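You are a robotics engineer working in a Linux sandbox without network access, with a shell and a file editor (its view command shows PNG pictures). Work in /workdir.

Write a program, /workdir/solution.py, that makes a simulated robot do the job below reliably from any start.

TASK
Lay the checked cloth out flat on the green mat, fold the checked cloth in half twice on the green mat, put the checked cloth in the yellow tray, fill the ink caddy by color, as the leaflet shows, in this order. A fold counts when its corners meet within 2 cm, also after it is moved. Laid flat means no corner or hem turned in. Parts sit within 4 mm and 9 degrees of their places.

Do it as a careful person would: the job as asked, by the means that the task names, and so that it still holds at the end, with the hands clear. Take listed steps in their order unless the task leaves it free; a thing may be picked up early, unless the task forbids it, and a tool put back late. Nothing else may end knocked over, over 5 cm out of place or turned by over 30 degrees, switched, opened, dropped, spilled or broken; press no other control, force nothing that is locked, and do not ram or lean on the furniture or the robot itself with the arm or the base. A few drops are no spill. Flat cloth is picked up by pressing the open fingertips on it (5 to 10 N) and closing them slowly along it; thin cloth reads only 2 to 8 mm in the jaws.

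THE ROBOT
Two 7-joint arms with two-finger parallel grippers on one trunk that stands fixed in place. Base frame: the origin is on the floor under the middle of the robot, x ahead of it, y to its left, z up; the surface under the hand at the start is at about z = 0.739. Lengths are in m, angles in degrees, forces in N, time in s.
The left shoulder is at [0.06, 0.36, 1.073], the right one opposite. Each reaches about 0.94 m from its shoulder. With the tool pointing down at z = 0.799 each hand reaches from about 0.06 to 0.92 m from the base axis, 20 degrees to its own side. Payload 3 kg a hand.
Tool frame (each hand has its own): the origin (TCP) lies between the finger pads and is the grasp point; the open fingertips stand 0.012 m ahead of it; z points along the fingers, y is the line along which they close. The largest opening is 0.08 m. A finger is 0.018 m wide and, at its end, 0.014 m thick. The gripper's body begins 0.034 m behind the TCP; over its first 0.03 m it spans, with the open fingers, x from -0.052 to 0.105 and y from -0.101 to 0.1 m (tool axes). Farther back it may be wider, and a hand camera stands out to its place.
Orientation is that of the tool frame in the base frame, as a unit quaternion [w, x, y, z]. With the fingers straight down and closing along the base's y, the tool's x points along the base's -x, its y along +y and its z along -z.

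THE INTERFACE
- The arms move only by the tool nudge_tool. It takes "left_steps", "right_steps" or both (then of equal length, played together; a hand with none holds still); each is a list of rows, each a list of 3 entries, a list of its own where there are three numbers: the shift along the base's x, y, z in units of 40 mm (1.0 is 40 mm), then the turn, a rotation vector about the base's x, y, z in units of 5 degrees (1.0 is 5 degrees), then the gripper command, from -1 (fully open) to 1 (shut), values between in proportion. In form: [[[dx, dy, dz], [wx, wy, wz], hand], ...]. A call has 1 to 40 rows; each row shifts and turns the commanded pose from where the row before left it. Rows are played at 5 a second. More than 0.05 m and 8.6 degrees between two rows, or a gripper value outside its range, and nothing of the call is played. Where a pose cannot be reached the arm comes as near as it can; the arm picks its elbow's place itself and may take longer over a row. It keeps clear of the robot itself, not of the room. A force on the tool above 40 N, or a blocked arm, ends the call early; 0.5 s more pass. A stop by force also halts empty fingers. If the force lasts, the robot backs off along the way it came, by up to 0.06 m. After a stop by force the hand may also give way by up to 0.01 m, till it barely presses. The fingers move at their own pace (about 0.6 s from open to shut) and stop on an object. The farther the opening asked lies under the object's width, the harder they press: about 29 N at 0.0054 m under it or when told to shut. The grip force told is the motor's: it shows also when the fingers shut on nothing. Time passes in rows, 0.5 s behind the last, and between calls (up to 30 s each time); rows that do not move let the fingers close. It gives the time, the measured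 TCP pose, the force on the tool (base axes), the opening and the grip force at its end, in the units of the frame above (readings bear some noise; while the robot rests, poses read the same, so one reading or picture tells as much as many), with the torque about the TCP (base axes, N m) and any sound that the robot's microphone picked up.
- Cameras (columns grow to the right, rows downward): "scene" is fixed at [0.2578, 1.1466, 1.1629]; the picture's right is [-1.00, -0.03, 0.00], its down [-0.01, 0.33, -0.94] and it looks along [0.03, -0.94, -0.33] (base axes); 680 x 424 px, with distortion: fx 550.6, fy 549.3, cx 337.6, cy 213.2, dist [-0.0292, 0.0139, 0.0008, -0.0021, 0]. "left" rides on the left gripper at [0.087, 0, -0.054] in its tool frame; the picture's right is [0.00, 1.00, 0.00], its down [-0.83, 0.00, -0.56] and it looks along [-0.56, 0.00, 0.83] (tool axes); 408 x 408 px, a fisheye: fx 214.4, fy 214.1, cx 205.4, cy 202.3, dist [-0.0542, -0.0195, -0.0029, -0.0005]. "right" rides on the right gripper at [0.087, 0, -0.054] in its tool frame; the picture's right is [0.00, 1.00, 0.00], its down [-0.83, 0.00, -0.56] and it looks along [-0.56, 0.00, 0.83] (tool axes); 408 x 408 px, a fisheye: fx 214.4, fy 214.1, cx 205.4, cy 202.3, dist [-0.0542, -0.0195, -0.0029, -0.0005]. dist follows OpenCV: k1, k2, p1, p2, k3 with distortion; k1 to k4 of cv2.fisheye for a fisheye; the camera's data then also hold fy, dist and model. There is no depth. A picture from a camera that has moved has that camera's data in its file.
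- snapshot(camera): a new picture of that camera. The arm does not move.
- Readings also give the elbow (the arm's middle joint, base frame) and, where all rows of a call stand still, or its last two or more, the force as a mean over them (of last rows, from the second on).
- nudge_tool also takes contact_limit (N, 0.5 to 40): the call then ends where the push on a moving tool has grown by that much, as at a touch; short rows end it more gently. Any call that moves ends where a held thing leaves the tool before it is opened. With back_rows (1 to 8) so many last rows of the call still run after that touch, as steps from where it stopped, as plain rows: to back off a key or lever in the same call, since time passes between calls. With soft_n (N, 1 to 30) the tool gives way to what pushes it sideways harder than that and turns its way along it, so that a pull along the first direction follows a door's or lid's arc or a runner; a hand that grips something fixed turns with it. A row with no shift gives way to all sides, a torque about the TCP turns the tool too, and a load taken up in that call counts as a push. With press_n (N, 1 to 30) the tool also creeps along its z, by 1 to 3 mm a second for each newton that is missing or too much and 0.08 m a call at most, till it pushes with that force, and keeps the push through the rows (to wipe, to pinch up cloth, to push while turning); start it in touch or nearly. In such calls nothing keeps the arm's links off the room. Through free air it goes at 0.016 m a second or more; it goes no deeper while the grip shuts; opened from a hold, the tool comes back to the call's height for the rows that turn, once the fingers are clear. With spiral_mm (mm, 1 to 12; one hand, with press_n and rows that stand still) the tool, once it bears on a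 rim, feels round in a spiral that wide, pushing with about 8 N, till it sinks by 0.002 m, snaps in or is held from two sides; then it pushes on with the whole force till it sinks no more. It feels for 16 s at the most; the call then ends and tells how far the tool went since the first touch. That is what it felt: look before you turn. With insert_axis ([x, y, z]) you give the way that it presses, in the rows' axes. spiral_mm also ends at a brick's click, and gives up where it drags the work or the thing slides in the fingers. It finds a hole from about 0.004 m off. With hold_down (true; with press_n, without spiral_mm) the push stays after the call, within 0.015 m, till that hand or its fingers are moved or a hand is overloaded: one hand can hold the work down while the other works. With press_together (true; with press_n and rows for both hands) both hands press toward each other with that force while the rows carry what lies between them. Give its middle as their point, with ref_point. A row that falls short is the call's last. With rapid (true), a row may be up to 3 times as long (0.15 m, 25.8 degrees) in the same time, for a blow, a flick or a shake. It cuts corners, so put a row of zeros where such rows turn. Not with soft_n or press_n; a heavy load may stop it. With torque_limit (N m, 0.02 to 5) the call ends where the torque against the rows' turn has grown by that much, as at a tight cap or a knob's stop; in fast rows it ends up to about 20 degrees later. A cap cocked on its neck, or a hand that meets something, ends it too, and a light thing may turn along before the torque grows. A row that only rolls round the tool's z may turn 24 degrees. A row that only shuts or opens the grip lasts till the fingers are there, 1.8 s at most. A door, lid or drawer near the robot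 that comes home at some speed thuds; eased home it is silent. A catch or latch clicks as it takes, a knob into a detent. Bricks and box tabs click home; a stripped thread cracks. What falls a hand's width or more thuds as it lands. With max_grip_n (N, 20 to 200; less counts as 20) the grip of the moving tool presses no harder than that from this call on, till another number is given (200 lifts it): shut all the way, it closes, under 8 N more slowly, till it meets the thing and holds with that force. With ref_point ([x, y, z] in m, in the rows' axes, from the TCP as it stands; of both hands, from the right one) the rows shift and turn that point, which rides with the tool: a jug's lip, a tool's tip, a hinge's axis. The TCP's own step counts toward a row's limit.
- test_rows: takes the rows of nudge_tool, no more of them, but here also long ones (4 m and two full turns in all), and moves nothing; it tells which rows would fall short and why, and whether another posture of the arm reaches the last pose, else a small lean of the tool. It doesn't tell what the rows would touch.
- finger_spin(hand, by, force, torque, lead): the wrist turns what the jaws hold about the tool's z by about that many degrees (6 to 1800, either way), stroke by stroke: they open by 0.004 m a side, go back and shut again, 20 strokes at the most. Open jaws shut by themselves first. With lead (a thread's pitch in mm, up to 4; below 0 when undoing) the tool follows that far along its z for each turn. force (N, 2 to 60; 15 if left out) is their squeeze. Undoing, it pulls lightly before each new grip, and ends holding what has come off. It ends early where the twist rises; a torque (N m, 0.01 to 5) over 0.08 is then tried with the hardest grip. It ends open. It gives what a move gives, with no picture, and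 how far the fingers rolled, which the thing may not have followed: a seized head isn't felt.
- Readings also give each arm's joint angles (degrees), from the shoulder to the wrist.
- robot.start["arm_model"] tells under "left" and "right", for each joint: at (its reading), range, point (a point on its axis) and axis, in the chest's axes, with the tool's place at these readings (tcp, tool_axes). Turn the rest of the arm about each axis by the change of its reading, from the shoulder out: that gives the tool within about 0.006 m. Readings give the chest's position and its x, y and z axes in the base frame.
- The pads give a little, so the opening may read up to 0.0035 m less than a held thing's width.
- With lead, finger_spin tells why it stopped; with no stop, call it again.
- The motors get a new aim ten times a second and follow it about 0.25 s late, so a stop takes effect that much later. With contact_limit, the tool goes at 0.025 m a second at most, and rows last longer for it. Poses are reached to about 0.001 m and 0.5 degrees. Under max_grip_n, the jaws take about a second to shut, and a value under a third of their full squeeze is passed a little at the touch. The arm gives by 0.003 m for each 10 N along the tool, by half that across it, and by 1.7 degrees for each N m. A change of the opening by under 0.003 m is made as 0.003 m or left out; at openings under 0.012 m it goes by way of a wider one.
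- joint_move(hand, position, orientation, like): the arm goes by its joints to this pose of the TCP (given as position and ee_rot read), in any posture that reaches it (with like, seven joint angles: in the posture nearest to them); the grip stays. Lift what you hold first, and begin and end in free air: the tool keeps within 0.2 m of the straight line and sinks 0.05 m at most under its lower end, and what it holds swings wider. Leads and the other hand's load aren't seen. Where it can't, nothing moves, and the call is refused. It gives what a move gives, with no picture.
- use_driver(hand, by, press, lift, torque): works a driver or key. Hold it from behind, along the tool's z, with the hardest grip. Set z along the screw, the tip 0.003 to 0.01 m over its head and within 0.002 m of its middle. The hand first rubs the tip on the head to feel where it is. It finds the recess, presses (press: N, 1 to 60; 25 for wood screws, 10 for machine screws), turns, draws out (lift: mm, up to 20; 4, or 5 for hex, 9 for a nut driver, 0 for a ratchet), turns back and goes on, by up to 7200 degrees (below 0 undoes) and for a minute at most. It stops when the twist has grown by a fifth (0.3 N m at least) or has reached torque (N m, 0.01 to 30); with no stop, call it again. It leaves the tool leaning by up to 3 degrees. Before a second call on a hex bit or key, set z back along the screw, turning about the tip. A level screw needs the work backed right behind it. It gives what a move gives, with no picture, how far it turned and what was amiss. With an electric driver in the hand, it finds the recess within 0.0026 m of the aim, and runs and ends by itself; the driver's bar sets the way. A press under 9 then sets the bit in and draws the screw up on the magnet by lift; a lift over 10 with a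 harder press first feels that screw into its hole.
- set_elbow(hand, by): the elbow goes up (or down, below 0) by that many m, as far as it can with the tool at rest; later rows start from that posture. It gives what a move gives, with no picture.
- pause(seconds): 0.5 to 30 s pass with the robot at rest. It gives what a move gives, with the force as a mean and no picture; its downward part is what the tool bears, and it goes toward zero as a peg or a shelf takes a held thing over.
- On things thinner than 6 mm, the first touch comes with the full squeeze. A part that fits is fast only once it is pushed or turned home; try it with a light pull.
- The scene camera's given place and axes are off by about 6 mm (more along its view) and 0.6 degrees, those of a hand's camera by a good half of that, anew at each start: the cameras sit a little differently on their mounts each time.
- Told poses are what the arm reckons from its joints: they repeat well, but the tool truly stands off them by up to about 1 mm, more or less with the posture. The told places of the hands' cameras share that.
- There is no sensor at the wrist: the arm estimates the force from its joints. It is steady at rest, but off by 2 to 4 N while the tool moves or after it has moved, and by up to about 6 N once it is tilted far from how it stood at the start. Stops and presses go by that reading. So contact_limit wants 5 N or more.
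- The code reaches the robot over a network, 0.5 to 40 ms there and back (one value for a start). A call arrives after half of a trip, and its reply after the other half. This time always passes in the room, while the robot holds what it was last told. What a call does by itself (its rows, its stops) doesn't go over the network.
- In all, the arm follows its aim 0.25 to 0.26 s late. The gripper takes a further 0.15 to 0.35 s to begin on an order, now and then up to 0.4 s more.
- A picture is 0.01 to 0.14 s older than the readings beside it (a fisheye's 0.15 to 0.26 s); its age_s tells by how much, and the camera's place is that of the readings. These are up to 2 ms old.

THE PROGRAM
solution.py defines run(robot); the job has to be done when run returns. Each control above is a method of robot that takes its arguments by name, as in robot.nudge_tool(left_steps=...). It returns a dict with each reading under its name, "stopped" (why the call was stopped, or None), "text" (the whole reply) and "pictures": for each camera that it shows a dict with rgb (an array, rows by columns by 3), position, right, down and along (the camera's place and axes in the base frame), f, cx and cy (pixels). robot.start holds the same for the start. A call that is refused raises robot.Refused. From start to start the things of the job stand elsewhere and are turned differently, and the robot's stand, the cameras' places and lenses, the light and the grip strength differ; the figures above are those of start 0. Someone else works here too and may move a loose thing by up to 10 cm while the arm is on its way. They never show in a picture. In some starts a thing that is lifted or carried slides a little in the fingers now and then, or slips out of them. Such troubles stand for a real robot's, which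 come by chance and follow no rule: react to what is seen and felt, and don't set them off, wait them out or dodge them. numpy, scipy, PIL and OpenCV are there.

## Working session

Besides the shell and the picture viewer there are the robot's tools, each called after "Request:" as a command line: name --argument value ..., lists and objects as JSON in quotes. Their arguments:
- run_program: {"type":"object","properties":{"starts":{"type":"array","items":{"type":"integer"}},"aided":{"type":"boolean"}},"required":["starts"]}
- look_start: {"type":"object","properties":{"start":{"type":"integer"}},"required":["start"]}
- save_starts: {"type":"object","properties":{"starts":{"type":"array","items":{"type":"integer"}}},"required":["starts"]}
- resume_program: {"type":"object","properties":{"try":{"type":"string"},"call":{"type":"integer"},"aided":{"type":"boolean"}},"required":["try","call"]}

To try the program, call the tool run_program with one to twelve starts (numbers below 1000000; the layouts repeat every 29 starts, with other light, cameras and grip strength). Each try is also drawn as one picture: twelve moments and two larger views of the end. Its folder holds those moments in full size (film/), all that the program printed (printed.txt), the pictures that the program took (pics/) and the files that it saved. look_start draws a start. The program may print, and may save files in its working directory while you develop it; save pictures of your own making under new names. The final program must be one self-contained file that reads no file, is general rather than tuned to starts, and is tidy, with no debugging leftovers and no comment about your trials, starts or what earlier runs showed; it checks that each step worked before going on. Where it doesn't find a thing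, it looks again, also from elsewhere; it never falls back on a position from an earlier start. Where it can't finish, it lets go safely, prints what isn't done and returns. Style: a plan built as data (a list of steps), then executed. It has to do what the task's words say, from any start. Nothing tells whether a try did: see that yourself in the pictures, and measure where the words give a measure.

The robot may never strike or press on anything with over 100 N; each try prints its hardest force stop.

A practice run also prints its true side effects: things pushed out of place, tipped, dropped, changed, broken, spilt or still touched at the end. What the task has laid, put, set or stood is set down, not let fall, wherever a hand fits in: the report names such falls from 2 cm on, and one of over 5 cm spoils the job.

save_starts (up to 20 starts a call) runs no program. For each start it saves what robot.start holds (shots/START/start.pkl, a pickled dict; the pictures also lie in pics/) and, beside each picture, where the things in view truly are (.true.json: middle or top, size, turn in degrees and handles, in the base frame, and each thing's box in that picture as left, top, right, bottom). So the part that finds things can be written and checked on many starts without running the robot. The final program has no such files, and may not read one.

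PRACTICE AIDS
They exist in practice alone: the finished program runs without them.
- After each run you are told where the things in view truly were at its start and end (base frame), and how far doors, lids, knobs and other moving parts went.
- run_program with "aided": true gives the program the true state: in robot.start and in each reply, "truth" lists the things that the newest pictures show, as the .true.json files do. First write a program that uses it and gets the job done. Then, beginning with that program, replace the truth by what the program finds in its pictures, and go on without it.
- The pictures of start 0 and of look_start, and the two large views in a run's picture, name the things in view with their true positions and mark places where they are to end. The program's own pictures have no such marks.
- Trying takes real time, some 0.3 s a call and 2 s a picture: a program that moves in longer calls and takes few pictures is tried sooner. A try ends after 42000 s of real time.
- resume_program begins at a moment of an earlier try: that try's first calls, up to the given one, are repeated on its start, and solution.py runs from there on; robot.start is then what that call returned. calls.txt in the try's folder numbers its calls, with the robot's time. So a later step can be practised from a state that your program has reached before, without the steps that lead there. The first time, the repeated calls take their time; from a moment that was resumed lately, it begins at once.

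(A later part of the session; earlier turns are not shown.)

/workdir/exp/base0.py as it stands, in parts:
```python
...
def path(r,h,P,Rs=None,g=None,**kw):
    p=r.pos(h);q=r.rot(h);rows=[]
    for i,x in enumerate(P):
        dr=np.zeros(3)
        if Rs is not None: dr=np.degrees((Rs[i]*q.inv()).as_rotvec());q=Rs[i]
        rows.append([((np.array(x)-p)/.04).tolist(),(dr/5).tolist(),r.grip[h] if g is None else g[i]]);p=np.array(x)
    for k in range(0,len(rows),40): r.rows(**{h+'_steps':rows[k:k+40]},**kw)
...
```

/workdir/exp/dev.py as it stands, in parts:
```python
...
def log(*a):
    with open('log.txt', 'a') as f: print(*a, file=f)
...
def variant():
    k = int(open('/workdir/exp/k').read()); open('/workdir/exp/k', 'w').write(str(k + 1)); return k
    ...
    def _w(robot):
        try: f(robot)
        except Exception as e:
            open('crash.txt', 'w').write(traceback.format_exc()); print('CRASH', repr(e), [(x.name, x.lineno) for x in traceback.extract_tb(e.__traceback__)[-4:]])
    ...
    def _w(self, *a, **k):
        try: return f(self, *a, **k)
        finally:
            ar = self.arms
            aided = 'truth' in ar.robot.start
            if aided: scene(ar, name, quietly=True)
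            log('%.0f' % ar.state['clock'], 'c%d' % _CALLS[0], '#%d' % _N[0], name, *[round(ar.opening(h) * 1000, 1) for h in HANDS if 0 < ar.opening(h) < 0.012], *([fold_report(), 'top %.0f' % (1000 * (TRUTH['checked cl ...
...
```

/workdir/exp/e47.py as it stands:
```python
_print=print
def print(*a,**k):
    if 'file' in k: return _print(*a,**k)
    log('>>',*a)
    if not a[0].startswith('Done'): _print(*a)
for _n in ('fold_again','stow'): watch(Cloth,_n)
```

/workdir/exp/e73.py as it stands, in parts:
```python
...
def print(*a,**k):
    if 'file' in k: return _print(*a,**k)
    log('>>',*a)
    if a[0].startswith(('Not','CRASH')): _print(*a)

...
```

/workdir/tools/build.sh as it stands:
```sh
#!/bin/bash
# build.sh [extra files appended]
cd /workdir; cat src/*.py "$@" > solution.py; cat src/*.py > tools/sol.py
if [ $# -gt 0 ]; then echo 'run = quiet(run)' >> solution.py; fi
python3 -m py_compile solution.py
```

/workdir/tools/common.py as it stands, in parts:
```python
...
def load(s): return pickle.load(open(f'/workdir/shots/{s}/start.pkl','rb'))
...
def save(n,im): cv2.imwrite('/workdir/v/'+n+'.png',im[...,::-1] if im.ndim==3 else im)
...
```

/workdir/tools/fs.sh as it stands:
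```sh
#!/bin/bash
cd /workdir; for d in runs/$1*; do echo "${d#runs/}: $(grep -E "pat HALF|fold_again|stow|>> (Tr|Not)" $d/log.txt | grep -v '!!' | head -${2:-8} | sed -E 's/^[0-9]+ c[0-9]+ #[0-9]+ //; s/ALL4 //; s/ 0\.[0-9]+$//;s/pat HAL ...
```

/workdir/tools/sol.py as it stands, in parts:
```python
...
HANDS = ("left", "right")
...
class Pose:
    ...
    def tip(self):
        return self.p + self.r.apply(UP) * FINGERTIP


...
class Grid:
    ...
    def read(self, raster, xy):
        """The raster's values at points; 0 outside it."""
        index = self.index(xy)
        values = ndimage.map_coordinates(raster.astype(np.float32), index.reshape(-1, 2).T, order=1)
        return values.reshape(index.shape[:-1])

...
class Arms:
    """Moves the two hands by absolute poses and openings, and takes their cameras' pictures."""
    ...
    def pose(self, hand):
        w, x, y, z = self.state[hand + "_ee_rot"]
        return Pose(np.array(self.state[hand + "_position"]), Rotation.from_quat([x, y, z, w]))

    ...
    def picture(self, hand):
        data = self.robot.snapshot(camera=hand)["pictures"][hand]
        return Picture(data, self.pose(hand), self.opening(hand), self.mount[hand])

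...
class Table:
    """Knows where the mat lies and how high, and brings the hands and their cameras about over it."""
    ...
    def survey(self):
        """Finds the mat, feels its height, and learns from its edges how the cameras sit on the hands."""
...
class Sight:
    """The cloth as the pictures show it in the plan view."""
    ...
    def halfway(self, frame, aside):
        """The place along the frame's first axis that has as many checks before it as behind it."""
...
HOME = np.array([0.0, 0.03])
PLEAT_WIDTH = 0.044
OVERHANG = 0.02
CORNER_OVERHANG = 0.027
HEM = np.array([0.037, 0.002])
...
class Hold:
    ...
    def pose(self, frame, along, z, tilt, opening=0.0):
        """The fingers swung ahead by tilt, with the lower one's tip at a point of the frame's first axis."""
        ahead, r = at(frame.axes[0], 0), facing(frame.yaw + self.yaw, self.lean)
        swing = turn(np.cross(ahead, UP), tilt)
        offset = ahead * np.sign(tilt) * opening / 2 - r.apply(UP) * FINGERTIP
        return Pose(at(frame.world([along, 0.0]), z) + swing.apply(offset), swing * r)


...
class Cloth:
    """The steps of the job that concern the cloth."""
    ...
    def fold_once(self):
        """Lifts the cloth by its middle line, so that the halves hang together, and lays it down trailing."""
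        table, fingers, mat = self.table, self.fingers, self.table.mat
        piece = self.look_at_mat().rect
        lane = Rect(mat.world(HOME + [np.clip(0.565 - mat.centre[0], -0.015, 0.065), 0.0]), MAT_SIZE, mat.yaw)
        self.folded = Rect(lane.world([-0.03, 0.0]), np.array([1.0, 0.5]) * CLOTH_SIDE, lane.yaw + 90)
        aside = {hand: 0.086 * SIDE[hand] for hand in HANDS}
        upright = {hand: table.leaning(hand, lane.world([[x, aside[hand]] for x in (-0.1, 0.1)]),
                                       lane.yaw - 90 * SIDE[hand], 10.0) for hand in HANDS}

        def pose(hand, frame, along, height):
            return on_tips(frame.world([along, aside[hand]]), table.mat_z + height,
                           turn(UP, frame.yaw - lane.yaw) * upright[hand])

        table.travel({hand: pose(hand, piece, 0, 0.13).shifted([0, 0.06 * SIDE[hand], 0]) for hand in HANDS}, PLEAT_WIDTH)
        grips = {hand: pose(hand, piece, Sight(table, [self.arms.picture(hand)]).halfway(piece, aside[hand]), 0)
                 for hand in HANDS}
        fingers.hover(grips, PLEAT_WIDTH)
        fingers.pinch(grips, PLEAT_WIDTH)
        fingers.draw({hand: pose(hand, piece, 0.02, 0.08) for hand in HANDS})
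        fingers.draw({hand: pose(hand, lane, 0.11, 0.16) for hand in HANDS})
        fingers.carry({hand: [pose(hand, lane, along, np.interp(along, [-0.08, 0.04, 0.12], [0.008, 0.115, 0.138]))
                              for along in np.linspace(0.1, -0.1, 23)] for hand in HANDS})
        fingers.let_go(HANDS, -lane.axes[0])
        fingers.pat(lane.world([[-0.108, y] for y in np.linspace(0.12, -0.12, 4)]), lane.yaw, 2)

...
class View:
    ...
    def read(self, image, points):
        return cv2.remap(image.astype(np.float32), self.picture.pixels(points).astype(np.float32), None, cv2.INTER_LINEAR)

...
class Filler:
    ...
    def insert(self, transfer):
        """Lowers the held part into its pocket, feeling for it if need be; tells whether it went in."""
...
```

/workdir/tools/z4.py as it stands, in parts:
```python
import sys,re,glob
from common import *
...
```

```bash
cd /workdir/tools && cat > pin.py <<'E'
from common import *
from scipy.spatial.transform import Rotation as R
import sys
rows=[]
for d in sorted(glob.glob('/workdir/runs/1*_start*')):
    run=os.path.basename(d)
    if int(run[:3])<int(sys.argv[1]): continue
    fs=sorted(glob.glob(d+'/snap*.pkl'))
    for i,f in enumerate(fs):
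        if f.endswith('fold_once.pkl') and i+2<len(fs) and fs[i+1].endswith('s_pinch.pkl') and fs[i+2].endswith('let_go.pkl'):
            o0,o1,o2=[pickle.load(open(x,'rb')) for x in fs[i:i+3]]
            try: c0,c1,c2=[np.array([t for t in o['truth'] if t['name']=='checked cloth'][0]['own_corners'])[:,:2] for o in (o0,o1,o2)]
            except Exception: continue
            order=np.argsort(c0[:,1]); out=run.ljust(13)
            for h,idx in (('left',order[2:]),('right',order[:2])):
                idx=idx[np.argsort(c0[idx,0])]
                w,x,y,z=o1[h+'_ee_rot'];r=R.from_quat([x,y,z,w]);tip=np.array(o1[h+'_position'])+r.apply([0,0,0.013])
                a,b=c0[idx];u=(b-a)/np.linalg.norm(b-a);n=np.array([-u[1],u[0]])
                out+=' | side %3.0f mid %3.0f lean %2.0f len %3.0f moved %3.0f %3.0f res %3.0f %3.0f'%(1000*abs((tip[:2]-a)@n),1000*(tip[:2]-(a+b)/2)@u,np.degrees(np.arccos(-r.apply([0,0,1])[2])),1000*np.linalg.norm(b-a),1000*(c1[idx[0]]-a)@u,-1000*(c1[idx[1]]-b)@u,*(1000*(c2[idx[0]]-c2[idx[1]])))
            print(out)
E
python pin.py 101 | sed 's/side//g;s/mid//g;s/lean//g;s/len//g;s/moved/m/g;s/res/r/g;s/_start/_/' | tr -s ' '
```

```text
Traceback (most recent call last):
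  File "/workdir/tools/pin.py", line 17, in <module>
    w,x,y,z=o1[h+'_ee_rot'];r=R.from_quat([x,y,z,w]);tip=np.array(o1[h+'_position'])+r.apply([0,0,0.013])
            ~~^^^^^^^^^^^^^
KeyError: 'left_ee_rot'
```

```bash
cd /workdir/tools && python - <<'E'
s=open('pin.py').read()
s=s.replace("w,x,y,z=o1[h+'_ee_rot'];r=R.from_quat([x,y,z,w]);tip=np.array(o1[h+'_position'])+r.apply([0,0,0.013])",
"r=R.from_quat(pickle.load(open(fs[i-(h=='left')],'rb'))['tool'][1]);L=[l for l in open(d+'/moves.txt') if 'fold_once._w.pinch' in l][0];tip=np.array(eval(re.findall(r'array\\((.*?)\\)',L)[1 if h=='left' else 3]))+r.apply([0,0,0.013])").replace('import sys','import sys,re')
open('pin.py','w').write(s)
E
python pin.py 101 | sed 's/side//g;s/mid//g;s/lean//g;s/len//g;s/moved/m/g;s/res/r/g;s/_start/_/' | tr -s ' '
```

```text
101_0 | 69 8 10 302 m 16 18 r 8 1 | 63 5 10 303 m 22 15 r -6 -4
101_1 | 70 9 10 301 m 25 19 r 9 3 | 60 3 10 303 m 22 17 r -5 -9
101_10 | 69 10 10 303 m 20 16 r 8 1 | 63 4 10 303 m 22 16 r -6 -4
101_12 | 67 11 10 301 m 24 18 r 8 4 | 63 3 10 302 m 21 17 r -4 -3
101_21 | 70 10 10 304 m 20 17 r 8 2 | 63 4 10 302 m 22 15 r -3 -3
101_3 | 70 7 22 304 m 20 21 r 7 1 | 63 5 9 300 m 23 16 r -4 -2
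101_7 | 71 10 22 304 m 21 17 r 7 3 | 63 7 10 302 m 26 12 r -3 -1
101_8 | 70 9 10 303 m 18 19 r 8 4 | 62 6 10 303 m 24 14 r -2 -2
102_0 | 68 9 10 302 m 19 16 r 9 1 | 63 2 10 303 m 18 18 r -5 -3
102_1 | 69 9 10 302 m 22 18 r 8 4 | 63 0 10 304 m 21 18 r -4 -5
102_10 | 70 9 10 303 m 18 18 r 6 3 | 62 2 10 301 m 20 16 r -3 -1
102_12 | 70 10 10 301 m 22 19 r 8 3 | 63 4 10 303 m 22 16 r -5 -5
102_21 | 70 12 10 303 m 22 14 r 6 5 | 63 3 10 304 m 20 17 r -4 -2
102_3 | 70 9 22 304 m 22 17 r 9 2 | 63 2 10 302 m 19 19 r -5 -3
102_7 | 73 12 22 304 m 21 16 r 7 3 | 60 3 10 302 m 19 18 r -3 -1
102_8 | 69 9 10 303 m 18 18 r 7 4 | 62 3 10 302 m 21 15 r -4 -3
103_4 | 50 2 10 285 m 21 32 r 26 -27 | 62 3 10 286 m 16 12 r -9 -31
104_116 | 69 10 10 303 m 20 18 r 9 4 | 62 4 10 303 m 20 15 r -3 -3
104_117 | 70 11 10 301 m 23 17 r 8 3 | 60 4 10 304 m 22 18 r -4 -7
104_118 | 70 8 10 303 m 20 20 r 6 5 | 62 3 10 300 m 21 17 r -4 -3
104_119 | 72 10 22 303 m 25 16 r 5 5 | 62 2 10 301 m 21 16 r -5 -4
104_121 | 67 9 10 302 m 18 18 r 8 2 | 63 4 10 303 m 21 16 r -3 -2
104_124 | 69 9 10 302 m 20 19 r 7 4 | 62 3 10 302 m 21 16 r -3 -5
104_125 | 70 11 10 300 m 25 16 r 6 4 | 57 4 10 302 m 21 15 r -6 -10
104_126 | 69 9 10 301 m 22 18 r 9 2 | 63 3 9 301 m 21 17 r -3 -2
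104_127 | 70 11 10 301 m 23 18 r 10 3 | 62 4 10 304 m 21 17 r -5 -4
104_128 | 69 11 10 303 m 18 17 r 9 1 | 63 6 10 304 m 24 13 r -4 -4
104_130 | 69 11 10 302 m 20 16 r 7 3 | 63 3 10 302 m 18 18 r -2 -3
113_11 | 70 9 10 302 m 17 19 r 8 2 | 59 5 10 304 m 22 15 r -5 -6
113_13 | 68 13 10 301 m 23 15 r 9 3 | 61 3 10 302 m 18 15 r -6 -6
113_19 | 69 10 10 304 m 21 16 r 7 3 | 63 3 10 303 m 21 16 r -3 -2
113_23 | 70 11 10 299 m 20 16 r 10 2 | 59 2 10 302 m 19 15 r -7 -6
113_24 | 71 9 10 299 m 18 18 r 8 5 | 60 3 10 301 m 20 15 r -6 -8
113_25 | 71 9 10 300 m 18 17 r 9 1 | 57 4 10 301 m 18 13 r -9 -12
113_26 | 70 11 10 297 m 20 15 r 5 5 | 60 2 10 303 m 19 16 r -3 -12
117_16 | 69 11 10 304 m 23 18 r 8 2 | 63 2 10 302 m 20 17 r -4 -3
117_17 | 69 9 10 304 m 20 19 r 6 5 | 64 3 10 299 m 19 16 r -3 -1
117_18 | 69 9 10 303 m 22 18 r 7 2 | 64 2 10 302 m 19 20 r -4 -2
117_21 | 69 11 10 303 m 23 13 r 8 2 | 63 4 10 302 m 22 15 r -3 -3
117_22 | 65 9 10 304 m 26 21 r 7 8 | 65 0 10 298 m 22 16 r -8 1
117_24 | 70 10 10 303 m 22 13 r 6 7 | 63 1 10 299 m 19 30 r 9 8
117_25 | 68 9 10 304 m 19 17 r 7 5 | 63 3 10 301 m 20 18 r -2 1
117_26 | 69 9 10 304 m 21 22 r 5 6 | 64 1 10 301 m 18 16 r -3 -3
117_28 | 69 10 10 303 m 26 20 r 6 5 | 63 3 10 300 m 22 17 r -3 -2
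117_7 | 72 10 22 303 m 20 15 r 7 2 | 62 5 10 302 m 24 14 r -3 -2
118_4 | 49 2 10 284 m 19 16 r -8 -2 | 63 4 10 289 m 23 15 r -11 -8
119_203 | 68 10 10 304 m 22 20 r 8 4 | 65 2 10 303 m 23 18 r -6 -7
119_204 | 69 7 10 304 m 17 19 r 7 2 | 63 1 10 303 m 20 18 r -5 -3
119_205 | 70 10 10 303 m 19 17 r 8 0 | 62 4 10 299 m 23 13 r -5 -4
119_206 | 70 11 22 303 m 27 20 r 6 6 | 65 2 10 295 m 21 15 r -6 -3
119_208 | 70 8 10 304 m 17 18 r 8 1 | 62 2 10 303 m 20 18 r -3 -1
119_211 | 72 9 10 304 m 19 18 r 5 4 | 61 2 10 301 m 21 17 r -3 -1
119_212 | 69 10 10 303 m 23 19 r 7 5 | 63 1 10 302 m 20 18 r -5 -2
119_213 | 68 8 10 304 m 22 23 r 9 5 | 65 4 10 298 m 21 17 r -5 -5
119_214 | 71 8 10 304 m 18 20 r 8 2 | 62 4 10 303 m 21 16 r -5 -4
119_215 | 70 9 10 305 m 19 17 r 8 0 | 63 2 10 302 m 20 18 r -5 -2
119_216 | 71 9 10 303 m 18 18 r 9 1 | 62 2 10 302 m 19 16 r -5 0
119_217 | 71 11 10 304 m 21 17 r 8 2 | 62 3 10 301 m 20 15 r -3 -3
126_250 | 68 8 10 304 m 23 21 r 9 3 | 62 2 10 301 m 22 19 r -5 -6
126_251 | 67 10 10 303 m 25 19 r 8 6 | 63 2 10 301 m 22 17 r -6 -3
126_253 | 70 9 10 304 m 24 19 r 6 5 | 64 2 10 303 m 22 18 r -5 -5
126_254 | 65 11 10 304 m 27 19 r 6 10 | 49 8 10 297 m 21 16 r -9 -6
126_255 | 71 8 10 304 m 17 19 r 6 3 | 62 4 10 301 m 21 15 r -3 0
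126_256 | 69 9 10 303 m 23 15 r 5 7 | 62 1 10 300 m 18 34 r -26 32
126_257 | 69 9 10 303 m 19 17 r 6 6 | 63 0 10 300 m 18 16 r -3 0
126_258 | 68 9 10 304 m 22 21 r 8 6 | 64 2 10 300 m 20 18 r -3 -2
```

```bash
cd /workdir/tools && cat > pin2.py <<'E'
from common import *
import sys,re
rows={'left':[],'right':[]}
for d in sorted(glob.glob('/workdir/runs/*_start*')):
    run=os.path.basename(d)
    if int(run[:3])<60 or int(run.split('start')[1])%29 in (4,15,20): continue
    fs=sorted(glob.glob(d+'/snap*.pkl'))
    try: L=[l for l in open(d+'/moves.txt') if 'fold_once._w.pinch' in l][0]
    except Exception: continue
    for i,f in enumerate(fs[:-2]):
        if fs[i+1].endswith('s_pinch.pkl') and fs[i+2].endswith('let_go.pkl'):
            o0,o1,o2=[pickle.load(open(x,'rb')) for x in fs[i:i+3]]
            try: c0,c1,c2=[np.array([t for t in o['truth'] if t['name']=='checked cloth'][0]['own_corners'])[:,:2] for o in (o0,o1,o2)]
            except Exception: break
            order=np.argsort(c0[:,1])
            ml,mr=c0[order[2:]].mean(0),c0[order[:2]].mean(0);v=(ml-mr)/np.linalg.norm(ml-mr);U=np.array([v[1],-v[0]])
            for h,idx in (('left',order[2:]),('right',order[:2])):
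                idx=idx[np.argsort(c0[idx,0])]
                try: tip=np.array(eval(re.findall(r'array\((.*?)\)',L)[1 if h=='left' else 3]))
                except Exception: continue
                a,b=c0[idx];u=(b-a)/np.linalg.norm(b-a)
                rows[h].append([1000*abs((tip[:2]-(a+b)/2)@v),1000*(tip[:2]-(a+b)/2)@U,1000*(c1[idx[0]]-a)@u,-1000*(c1[idx[1]]-b)@u,*(1000*(c2[idx[0]]-c2[idx[1]])),int(run[:3]),int(run.split('start')[1])%29])
            break
im=np.full((560,1200,3),255,np.uint8)
for k,h in enumerate(rows):
    for r in rows[h]:
        x=int(600*k+150+r[1]*30);y=int(280-(r[0]-62)*18)
        bad=r[2]+r[3]>47.5
        cv2.putText(im,'%d'%round(r[4]),(x,y),0,0.45,(255,0,0) if bad else (0,0,0),1)
        if r[3]>25 or abs(r[4])>11: print(h,np.round(r).astype(int))
    for m in range(-4,15,2): cv2.putText(im,str(m),(int(600*k+150+m*30),550),0,0.45,(0,0,255),1)
    for s in range(48,77,2): cv2.putText(im,str(s),(600*k+2,int(280-(s-62)*18)),0,0.45,(0,0,255),1)
save('a',im)
E
python pin2.py
```

```text
left [67  0  9 25  7  2 78  0]
left [ 68  -3  24  12 -31  20  78  10]
left [69 -4 33 38 -7 17 78 11]
left [ 67  -4  21  11 -28  20  78  12]
left [ 16 -32  16  24 -61  58  79   5]
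left [ 17 -33  15  26 -70  49  79   8]
left [ 17 -33  16  25 -68  52  79   9]
right [60  0 32 37 24 86 78 12]
right [59 -3 13 29  3  3 78  5]
right [59 -1 17 33  6  4 78  8]
right [11 13 15 19 31 48 79  5]
right [11 13 15 19 23 52 79  8]
right [ 8 11 15 20 25 51 79  9]
right [ 41   2  19  17 -11  -6  80   0]
right [40  1 22 38  9  5 80  1]
right [ 39   0  17  17 -12  -4  80   9]
right [ 59   0  28  24 -17  46 100  12]
right [ 57   1  18  36  13   7 100   7]
right [ 60   0  17  37  12   8 100   8]
right [ 61   3  19  30   9   8 117  24]
right [ 59   3  18  34 -26  32 126  24]
```

View /workdir/v/a.png

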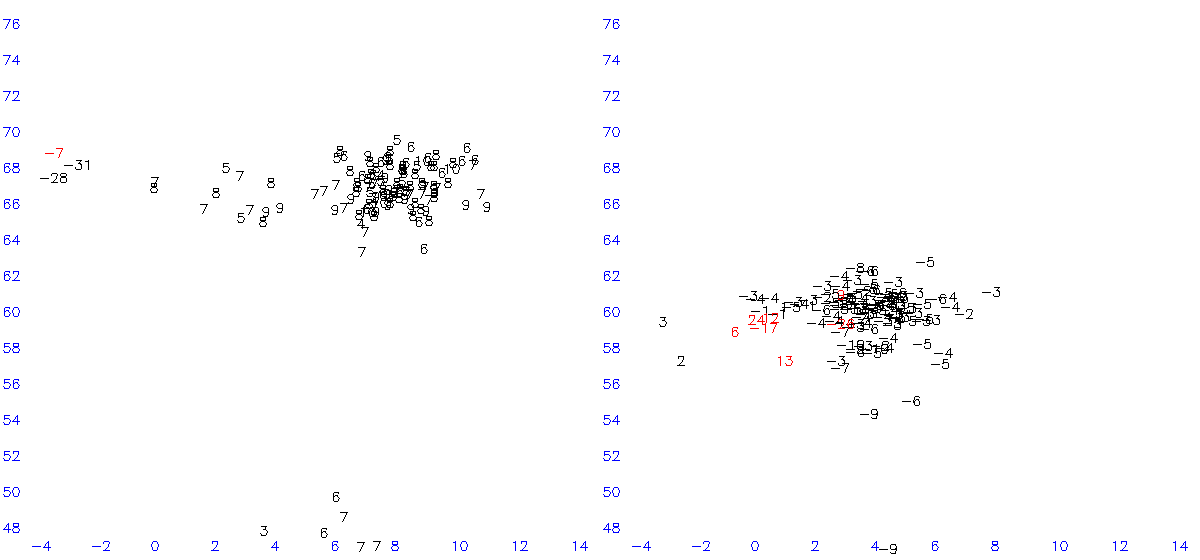

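```bash
cd /workdir && sed -n 69,80p runs/126_start256/calls.txt | paste -sd' '; cat > exp/e75.py <<'E'
_hw=Sight.halfway
def run(robot):
    table=Table(Arms(robot));table.survey();cl=Cloth(table)
    k=variant(); d=[0.003,0.006,0.009,0.0][k%4]; log('lead',d)
    Sight.halfway=lambda s,f,a:_hw(s,f,a)+d
    cl.fold_once()
E
echo 0 > exp/k; tools/build.sh exp/dev.py exp/devc.py exp/e47.py exp/e75.py
```

```text
69 102.2 s snapshot 70 103.9 s nudge_tool 71 105.7 s nudge_tool 72 109.0 s nudge_tool 73 111.7 s nudge_tool 74 111.7 s snapshot 75 113.3 s nudge_tool 76 113.3 s snapshot 77 115.0 s nudge_tool 78 115.0 s snapshot 79 116.5 s nudge_tool 80 116.6 s snapshot
```

Request:
resume_program --try "126_start256" --call 74 --aided true

```text
start 256: the program ran to its end; ended at 166 s after 29 calls; force stops 0; side effects: none; picture: runs/129_start256/film.png
truly, at the start (base frame, m): checked cloth middle [0.474, 0.545, 0.732], its own corners [[0.362, 0.702, 0.679], [0.363, 0.402, 0.676], [0.615, 0.395, 0.736], [0.613, 0.676, 0.775]], 86% lying open; green mat top [0.578, 0.161, 0.737], turned -90.0 degrees; yellow tray top [0.745, 0.515, 0.739], turned -67.0 degrees; pink ink cube middle [0.438, -0.167, 0.745], turned 47.0 degrees; pink dauber middle [0.504, -0.212, 0.761], turned -37.0 degrees; pink ink refill middle [0.557, -0.242, 0.765], turned -138.0 degrees; yellow ink cube middle [0.428, -0.227, 0.745], turned -90.0 degrees; yellow dauber middle [0.471, -0.086, 0.761], turned -54.0 degrees; yellow ink refill middle [0.442, -0.27, 0.765], turned -177.0 degrees; blue ink cube middle [0.412, -0.095, 0.745], turned 92.0 degrees; blue dauber middle [0.528, -0.151, 0.761], turned 28.0 degrees; blue ink refill middle [0.49, -0.262, 0.765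], turned 158.0 degrees; oak ink caddy middle [0.673, -0.164, 0.746], turned -90.0 degrees; ink caddy leaflet middle [0.892, -0.029, 0.868], turned -94.0 degrees
truly, at the end (base frame, m): checked cloth middle [0.524, 0.194, 0.739], its own corners [[0.6, 0.35, 0.738], [0.593, 0.047, 0.738], [0.597, 0.047, 0.739], [0.594, 0.344, 0.741]], 52% lying open; green mat top [0.578, 0.161, 0.737], turned -90.0 degrees; yellow tray top [0.745, 0.515, 0.739], turned -67.0 degrees; pink ink cube middle [0.438, -0.167, 0.745], turned 47.0 degrees; pink dauber middle [0.504, -0.212, 0.761], turned -37.0 degrees; pink ink refill middle [0.557, -0.242, 0.765], turned -138.0 degrees; yellow ink cube middle [0.428, -0.227, 0.745], turned -90.0 degrees; yellow dauber middle [0.471, -0.086, 0.761], turned -54.0 degrees; yellow ink refill middle [0.442, -0.27, 0.765], turned -177.0 degrees; blue ink cube middle [0.412, -0.095, 0.745], turned 92.0 degrees; blue dauber middle [0.528, -0.151, 0.761], turned 28.0 degrees; blue ink refill middle [0.49, -0.262, 0.765], turned 158.0 degrees; oak ink caddy middle [0.673, -0.164, 0.746], turned -90.0 degrees; ink caddy leaflet middle [0.892, -0.029, 0.868], turned -94.0 degrees
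```

Request:
resume_program --try "126_start256" --call 74 --aided true

```text
start 256: the program ran to its end; ended at 167 s after 28 calls; force stops 0; side effects: none; picture: runs/130_start256/film.png
truly, at the start (base frame, m): checked cloth middle [0.474, 0.545, 0.732], its own corners [[0.362, 0.702, 0.679], [0.363, 0.402, 0.676], [0.615, 0.395, 0.736], [0.613, 0.676, 0.775]], 86% lying open; green mat top [0.578, 0.161, 0.737], turned -90.0 degrees; yellow tray top [0.745, 0.515, 0.739], turned -67.0 degrees; pink ink cube middle [0.438, -0.167, 0.745], turned 47.0 degrees; pink dauber middle [0.504, -0.212, 0.761], turned -37.0 degrees; pink ink refill middle [0.557, -0.242, 0.765], turned -138.0 degrees; yellow ink cube middle [0.428, -0.227, 0.745], turned -90.0 degrees; yellow dauber middle [0.471, -0.086, 0.761], turned -54.0 degrees; yellow ink refill middle [0.442, -0.27, 0.765], turned -177.0 degrees; blue ink cube middle [0.412, -0.095, 0.745], turned 92.0 degrees; blue dauber middle [0.528, -0.151, 0.761], turned 28.0 degrees; blue ink refill middle [0.49, -0.262, 0.765], turned 158.0 degrees; oak ink caddy middle [0.673, -0.164, 0.746], turned -90.0 degrees; ink caddy leaflet middle [0.892, -0.029, 0.868], turned -94.0 degrees
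truly, at the end (base frame, m): checked cloth middle [0.526, 0.194, 0.739], its own corners [[0.6, 0.351, 0.738], [0.595, 0.047, 0.738], [0.598, 0.047, 0.739], [0.595, 0.344, 0.741]], 52% lying open; green mat top [0.578, 0.161, 0.737], turned -90.0 degrees; yellow tray top [0.745, 0.515, 0.739], turned -67.0 degrees; pink ink cube middle [0.438, -0.167, 0.745], turned 47.0 degrees; pink dauber middle [0.504, -0.212, 0.761], turned -37.0 degrees; pink ink refill middle [0.557, -0.242, 0.765], turned -138.0 degrees; yellow ink cube middle [0.428, -0.227, 0.745], turned -90.0 degrees; yellow dauber middle [0.471, -0.086, 0.761], turned -54.0 degrees; yellow ink refill middle [0.442, -0.27, 0.765], turned -177.0 degrees; blue ink cube middle [0.412, -0.095, 0.745], turned 92.0 degrees; blue dauber middle [0.528, -0.151, 0.761], turned 28.0 degrees; blue ink refill middle [0.49, -0.262, 0.765], turned 158.0 degrees; oak ink caddy middle [0.673, -0.164, 0.746], turned -90.0 degrees; ink caddy leaflet middle [0.892, -0.029, 0.868], turned -94.0 degrees
```

Request:
resume_program --try "126_start256" --call 74 --aided true

```text
start 256: the program ran to its end; ended at 166 s after 29 calls; force stops 0; side effects: none; picture: runs/131_start256/film.png
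truly, at the start (base frame, m): checked cloth middle [0.474, 0.545, 0.732], its own corners [[0.362, 0.702, 0.679], [0.363, 0.402, 0.676], [0.615, 0.395, 0.736], [0.613, 0.676, 0.775]], 86% lying open; green mat top [0.578, 0.161, 0.737], turned -90.0 degrees; yellow tray top [0.745, 0.515, 0.739], turned -67.0 degrees; pink ink cube middle [0.438, -0.167, 0.745], turned 47.0 degrees; pink dauber middle [0.504, -0.212, 0.761], turned -37.0 degrees; pink ink refill middle [0.557, -0.242, 0.765], turned -138.0 degrees; yellow ink cube middle [0.428, -0.227, 0.745], turned -90.0 degrees; yellow dauber middle [0.471, -0.086, 0.761], turned -54.0 degrees; yellow ink refill middle [0.442, -0.27, 0.765], turned -177.0 degrees; blue ink cube middle [0.412, -0.095, 0.745], turned 92.0 degrees; blue dauber middle [0.528, -0.151, 0.761], turned 28.0 degrees; blue ink refill middle [0.49, -0.262, 0.765], turned 158.0 degrees; oak ink caddy middle [0.673, -0.164, 0.746], turned -90.0 degrees; ink caddy leaflet middle [0.892, -0.029, 0.868], turned -94.0 degrees
truly, at the end (base frame, m): checked cloth middle [0.526, 0.195, 0.738], its own corners [[0.618, 0.35, 0.738], [0.611, 0.047, 0.738], [0.586, 0.051, 0.739], [0.577, 0.346, 0.741]], 55% lying open; green mat top [0.578, 0.161, 0.737], turned -90.0 degrees; yellow tray top [0.745, 0.515, 0.739], turned -67.0 degrees; pink ink cube middle [0.438, -0.167, 0.745], turned 47.0 degrees; pink dauber middle [0.504, -0.212, 0.761], turned -37.0 degrees; pink ink refill middle [0.557, -0.242, 0.765], turned -138.0 degrees; yellow ink cube middle [0.428, -0.227, 0.745], turned -90.0 degrees; yellow dauber middle [0.471, -0.086, 0.761], turned -54.0 degrees; yellow ink refill middle [0.442, -0.27, 0.765], turned -177.0 degrees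; blue ink cube middle [0.412, -0.095, 0.745], turned 92.0 degrees; blue dauber middle [0.528, -0.151, 0.761], turned 28.0 degrees; blue ink refill middle [0.49, -0.262, 0.765], turned 158.0 degrees; oak ink caddy middle [0.673, -0.164, 0.746], turned -90.0 degrees; ink caddy leaflet middle [0.892, -0.029, 0.868], turned -94.0 degrees
```

```bash
cd /workdir && grep -hv sight runs/129*/log.txt runs/13[01]*/log.txt; cd tools; python pin.py 129 | tr -s ' '
```

```text
lead 0.003
136 c16 #5 pinch 2.2 2.2 sides [261, 303, 262, 300] top 27 0.89
148 c22 #6 let_go HALF [[6,6,-3],[-5,0,-1]] top 16 0.52
166 c29 #7 pat HALF [[6,6,-3],[-4,0,-1]] top 12 0.52
lead 0.006
137 c15 #5 pinch 2.2 2.2 sides [263, 303, 264, 301] top 23 0.89
149 c21 #6 let_go HALF [[5,7,-3],[-4,0,-1]] top 16 0.52
167 c28 #7 pat HALF [[5,7,-3],[-3,0,-1]] top 11 0.52
lead 0.009
136 c16 #5 pinch 2.2 2.2 sides [261, 303, 265, 300] top 27 0.89
148 c22 #6 let_go HALF [[41,4,-3],[23,-4,-1]] top 15 0.55
166 c29 #7 pat HALF [[41,4,-3],[25,-4,-1]] top 11 0.55
129_start256 | side 69 mid 12 lean 10 len 303 moved 25 17 res 6 6 | side 61 mid 4 lean 10 len 300 moved 22 16 res -5 0
130_start256 | side 69 mid 14 lean 10 len 303 moved 25 15 res 5 7 | side 61 mid 6 lean 10 len 300 moved 22 14 res -4 0
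131_start256 | side 69 mid 18 lean 10 len 303 moved 21 21 res 41 4 | side 62 mid 9 lean 10 len 300 moved 14 21 res 23 -4
```

```bash
cd /workdir && python - <<'E'
import sys; sys.path.insert(0,'tools'); from ed import *
sub('60','PLEAT_WIDTH = 0.044\n','PLEAT_WIDTH = 0.044\nPLEAT_LEAD = {"left": -0.001, "right": 0.002}\n')
sub('66','''        grips = {hand: pose(hand, piece, Sight(table, [self.arms.picture(hand)]).halfway(piece, aside[hand]), 0)
                 for hand in HANDS}
''','''        halfway = {hand: Sight(table, [self.arms.picture(hand)]).halfway(piece, aside[hand]) for hand in HANDS}
        grips = {hand: pose(hand, piece, halfway[hand] + PLEAT_LEAD[hand], 0) for hand in HANDS}
''')
E
for r in 117 119 126; do tools/fs.sh $r 3; done | sed 's/ top [0-9]*//g'; cat src/63_heap.py
```

```text
117_start16: H (8,3,-2 -2,-2,-1)|Q 9 (6,2,-1 2,4,-4 5,-4,-6)|T 11 (2,-8,-2 7,-5,-4 -4,-7,-6)
117_start17: H (6,6,-2 -1,0,-2)|Q 17 (5,3,-1 -12,4,-4 -6,-2,-6)|T 16 (3,-6,-3 7,10,-4 1,3,-6)
117_start18: H (7,2,-2 -2,-3,-1)|Q 11 (4,3,-2 -7,4,-5 -4,-3,-7)|T 10 (2,-4,0 7,4,-4 2,1,-6)
117_start21: H (10,2,-2 -1,-2,-1)|Q 12 (3,2,-1 -6,8,-5 -4,-3,-7)|T 13 (3,-5,-1 12,1,-5 2,3,-7)
117_start22: H (6,8,-2 -8,0,0)|Q 16 (9,-3,-1 1,-5,-4 10,-11,-5)|T 18 (-2,-13,-6 3,-7,-8 -6,-15,-9)
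117_start24: H (7,7,-1 8,6,-1)|Q 16 (11,11,-1 -3,9,-5 4,2,-6)|T 17 (9,-14,-1 11,0,-4 3,-8,-6)
117_start25: H (9,5,-2 3,1,-1)|Q 15 (6,5,-1 -9,10,-5 -4,1,-7)|T 16 (4,-4,-1 13,6,-5 5,3,-7)
117_start26: H (6,5,-1 -2,-3,0)|Q 12 (4,1,-2 -7,0,-5 -2,-6,-6)|T 12 (2,-4,0 5,7,-5 0,-1,-6)
117_start28: H (7,5,-2 -2,-3,-2)|Q 10 (6,0,-3 2,5,-5 7,-1,-7)|T 12 (0,-7,-1 8,-4,-4 3,-10,-6)
117_start7: H (10,4,-2 4,1,-1)|Q 17 (7,4,-1 -9,9,-5 -5,0,-7)|T 15 (6,-4,0 13,6,-6 2,2,-8)
119_start203: H (8,4,-2 -6,-7,-2)|Q 19 (2,-1,-1 12,-1,-4 16,-9,-6)|T 14 (-1,-1,-2 5,-11,-6 3,-10,-7)
119_start204: H (9,1,-2 -5,-2,-1)|Q 11 (4,-3,-2 -2,1,-6 -1,-8,-8)|T 11 (-2,-6,-2 6,-3,-6 -5,-5,-8)
119_start205: H (10,-1,-2 -1,0,-1)|Q 16 (4,1,-2 -9,8,-6 -9,-3,-7)|T 16 (1,-4,-1 13,5,-6 1,6,-7)
119_start206: H (5,7,-2 -5,-4,-1)|Q 11 (2,-1,-3 0,-1,-4 7,-6,-6)|T 12 (0,-3,-2 3,-1,-4 -3,-10,-6)
119_start208: H (9,2,-2 0,-1,-2)|Q 10 (3,1,-1 5,6,-5 6,-4,-7)|T 16 (3,-3,-1 10,-9,-10 3,-3,-12)
119_start211: H (7,5,-2 2,1,-1)|Q 9 (4,5,-1 -3,7,-5 2,0,-7)|T 10 (4,-6,-1 9,0,-4 3,-5,-6)
119_start212: H (8,5,-1 -5,-2,0)|Q 12 (4,2,-2 1,-1,-5 6,-8,-6)|T 14 (2,-6,1 4,-7,-4 -2,-12,-6)
119_start213: H (9,4,-2 -5,-5,-1)|Q 17 (1,-1,-3 10,1,-4 15,-7,-6)|T 16 (-2,-3,-1 4,-11,-3 -6,-15,-5)
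119_start214: H (8,2,-2 -3,-4,-1)|Q 11 (4,4,-1 0,10,-4 2,2,-6)|T 14 (4,-5,0 13,-2,-4 6,-4,-6)
119_start215: H (9,-1,-2 -6,-1,-1)|Q 11 (6,-3,-2 -1,2,-6 -1,-7,-8)|T 10 (-2,-8,-3 5,-3,-7 -5,-1,-9)
119_start216: H (10,3,-3 1,2,-1)|Q 14 (7,5,0 8,11,-4 11,1,-7)|T 21 (6,-8,-1 13,-11,-6 3,-17,-12)
119_start217: H (9,1,-2 -1,-3,-1)|Q 11 (4,5,-1 -5,9,-5 -4,-1,-7)|T 15 (6,-5,0 14,-1,-4 5,-2,-6)
126_start238: >> Trouble: the cloth is caught in the laundry|>> Trouble: the cloth is caught in the laundry|>> Trouble: the cloth is caught in the laundry
126_start250: H (8,4,-2 -5,-6,-2)|Q 10 (1,-1,-2 -6,0,-4 -1,-8,-6)|T 11 (-1,0,-2 3,6,-4 -8,2,-6)
126_start251: H (8,6,-2 -6,-4,-1)|Q 15 (5,0,-5 -10,-1,-4 -5,-9,-6)|T 15 (1,-9,-2 0,6,-3 -3,-1,-5)
126_start253: H (6,4,-2 -4,-4,-1)|Q 11 (5,1,-2 -6,2,-4 -2,-5,-6)|T 11 (1,-6,-3 4,4,-4 -3,0,-6)
126_start254: H (5,10,-1 -9,-7,0)|Q 14 (5,-3,0 -4,-2,-9 7,-8,-10)|T 13 (0,-6,1 3,1,-5 -5,-9,-7)
126_start255: H (8,4,-2 1,0,-2)|Q 13 (6,2,0 8,7,-5 11,-1,-7)|T 16 (1,-4,-1 7,-8,-7 -1,-13,-9)
126_start256: H (6,7,-3 -25,32,0)|Q sides [9, 250, 204, 39]|>> Trouble: the cloth does not open out
126_start257: H (6,6,-2 -1,0,-2)|Q 14 (5,3,-1 -8,5,-5 -3,-2,-7)|T 13 (2,-7,-2 7,5,-6 0,-1,-8)
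126_start258: H (8,5,-1 -2,-2,0)|Q 10 (6,3,-1 -4,4,-4 2,-3,-5)|T 10 (4,-9,2 9,-1,-2 7,-5,-4)
126_start259: >> Trouble: the cloth is caught in the laundry|>> Trouble: the cloth is caught in the laundry|>> Trouble: the cloth is caught in the laundry


class Spreader:
    """Passes a crumpled cloth from hand to hand until it hangs by two neighbouring corners, and lays it on the mat."""

    def __init__(self, fingers):
        self.fingers, self.table, self.arms = fingers, fingers.table, fingers.arms

    def is_clear(self, hand, pose):
        """Whether the gripper keeps off the leaflet, the things to the right of the mat and the other hand."""
        table, other = self.table, self.arms.pose(OTHER[hand])
        corners = pose.p + pose.r.apply(BODY_CORNERS)
        (x, y), z = table.mat.local(corners).T, corners[:, 2] - table.z
        return ((x - z / LEAFLET_SLOPE).max() < MAT_SIZE[0] / 2 and not np.any((y < -0.21) & (z < 0.07))
                and (self.arms.asked_opening[OTHER[hand]] or pose.gap(other)[0] > 0.17))

    def grips(self, hand, sight, tips, width):
        """The poses in which the hand can pinch the cloth just inside of one of the tips, in their order."""
        table = self.table
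        for tip in tips:
            inward = sight.inward(tip)
            spot = tip + (width / 2 + 0.016) * inward
            for swing in (0, 20, -20, 40, -40, 60, -60, 180):
                r = table.leaning(hand, [spot], angle_of(inward) + 90 * SIDE[hand] + swing)
                pose = on_tips(spot, table.mat_z, r)
                if table.mat.local(tip)[0] > table.edge and not table.shortfall(hand, [spot], r) and self.is_clear(hand, pose):
                    yield pose

    def take_tip(self, hand, spot, yaw, away_from=None):
        """Looks at the spot and pinches the cloth as far as it can from a point, or else from the cloth's middle."""
        table, fingers = self.table, self.fingers
        for width in (0.056, 0.074):
            sight = Sight(table, [table.look_at(hand, spot, 0.25, table.mat.yaw + yaw)], 0.008)
            distances = np.linalg.norm(sight.outline - (sight.middle if away_from is None else away_from), axis=1)
            pose = next(self.grips(hand, sight, sight.outline[np.argsort(-distances)[::5]], width), None)
            if pose:
                fingers.hover({hand: pose}, width, 0.13)
                fingers.pinch({hand: pose}, width)
                if fingers.holding([hand]):
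                    return
        raise Trouble("the fingers get no hold of the cloth")

    def lay(self, spots, heights, yaws):
        """Lays the hanging cloth down trailing, each hand going through its spots at those heights."""
        table, paths = self.table, {}
        for hand, local in spots.items():
            way = at(table.mat.world(local), 0) + np.outer(table.mat_z + np.array(heights), UP)
            r = table.leaning(hand, way[:, :2], table.mat.yaw + yaws[hand])
            paths[hand] = [self.arms.within_reach(hand, on_tips(point, point[2], r), 0.005)
                           for point in (*np.linspace(way[0], way[1], 18, endpoint=False), *np.linspace(way[1], way[2], 6))]
        self.fingers.draw({hand: path[0] for hand, path in paths.items()}, 0.15)
        self.fingers.carry(paths)

    def trail(self, hand):
        """Lets the cloth hang from one hand and lays it across the mat, so that its lowest tip points to the other hand."""
        self.arms.lift([hand], 0.2)
        self.table.make_room(hand, self.table.mat.world([0.0, 0.09 - 0.24 * SIDE[hand]]))
        self.lay({hand: [[-0.05, 0.09 + y * SIDE[hand]] for y in (-0.24, 0.14, 0.2)]}, (0.42, 0.05, 0.02), {hand: 0})

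    def stretch(self):
        """Lifts the cloth with both hands, draws it taut and lays it down; gives the distance between the hands."""
        table, arms, mat = self.table, self.arms, self.table.mat
        yaws = {hand: -20 * SIDE[hand] for hand in HANDS}

        def span():
            return np.linalg.norm(arms.pose("left").tip - arms.pose("right").tip)

        def apart(distance):
            return {hand: on_tips(mat.world([0.0, 0.06 + SIDE[hand] * distance / 2]), table.mat_z + 0.3, facing(mat.yaw + yaws[hand]))
                    for hand in HANDS}

        arms.lift(HANDS, 0.1)
        self.fingers.draw(apart(max(span() - 0.03, 0.17)), 0.15)
        arms.glide(apart(1.4 * CLOTH_SIDE), 0.025, contact_limit=6)
        taut = span()
        self.lay({hand: [[x, 0.05 + SIDE[hand] * (taut - 0.012) / 2] for x in (0.12, -0.09, -0.14)] for hand in HANDS},
                 (0.27, 0.05, 0.015), yaws)
        return taut

    def spread(self, sight):
        table, fingers, arms, mat = self.table, self.fingers, self.arms, self.table.mat
        hand = table.nearer_hand(sight.middle)
        self.take_tip(hand, sight.middle, 0)
        for _ in range(5):
            self.trail(hand)
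            held = arms.pose(hand)
            self.take_tip(OTHER[hand], mat.world([-0.05, 0.09 - 0.17 * SIDE[hand]]), 0, held.p[:2])
            if held.gap(arms.pose(OTHER[hand]))[0] > 0.23 and not any(fingers.holding([h], 3.6) for h in HANDS):
                break
            fingers.let_go([hand], mat.axes[1] * SIDE[hand])
            hand = OTHER[hand]
        else:
            raise Trouble("the cloth does not open out")
        for _ in range(3):
            if self.stretch() < 0.27:
                break
            fingers.let_go([hand], -mat.axes[0])
            self.take_tip(hand, mat.world([0.03, 0.05 + 0.08 * SIDE[hand]]), -45 * SIDE[hand], mat.world([-1.0, 0.05]))
        for hand in HANDS:
            fingers.unpleat([hand], heading(mat.yaw + 70 * SIDE[hand]))
```

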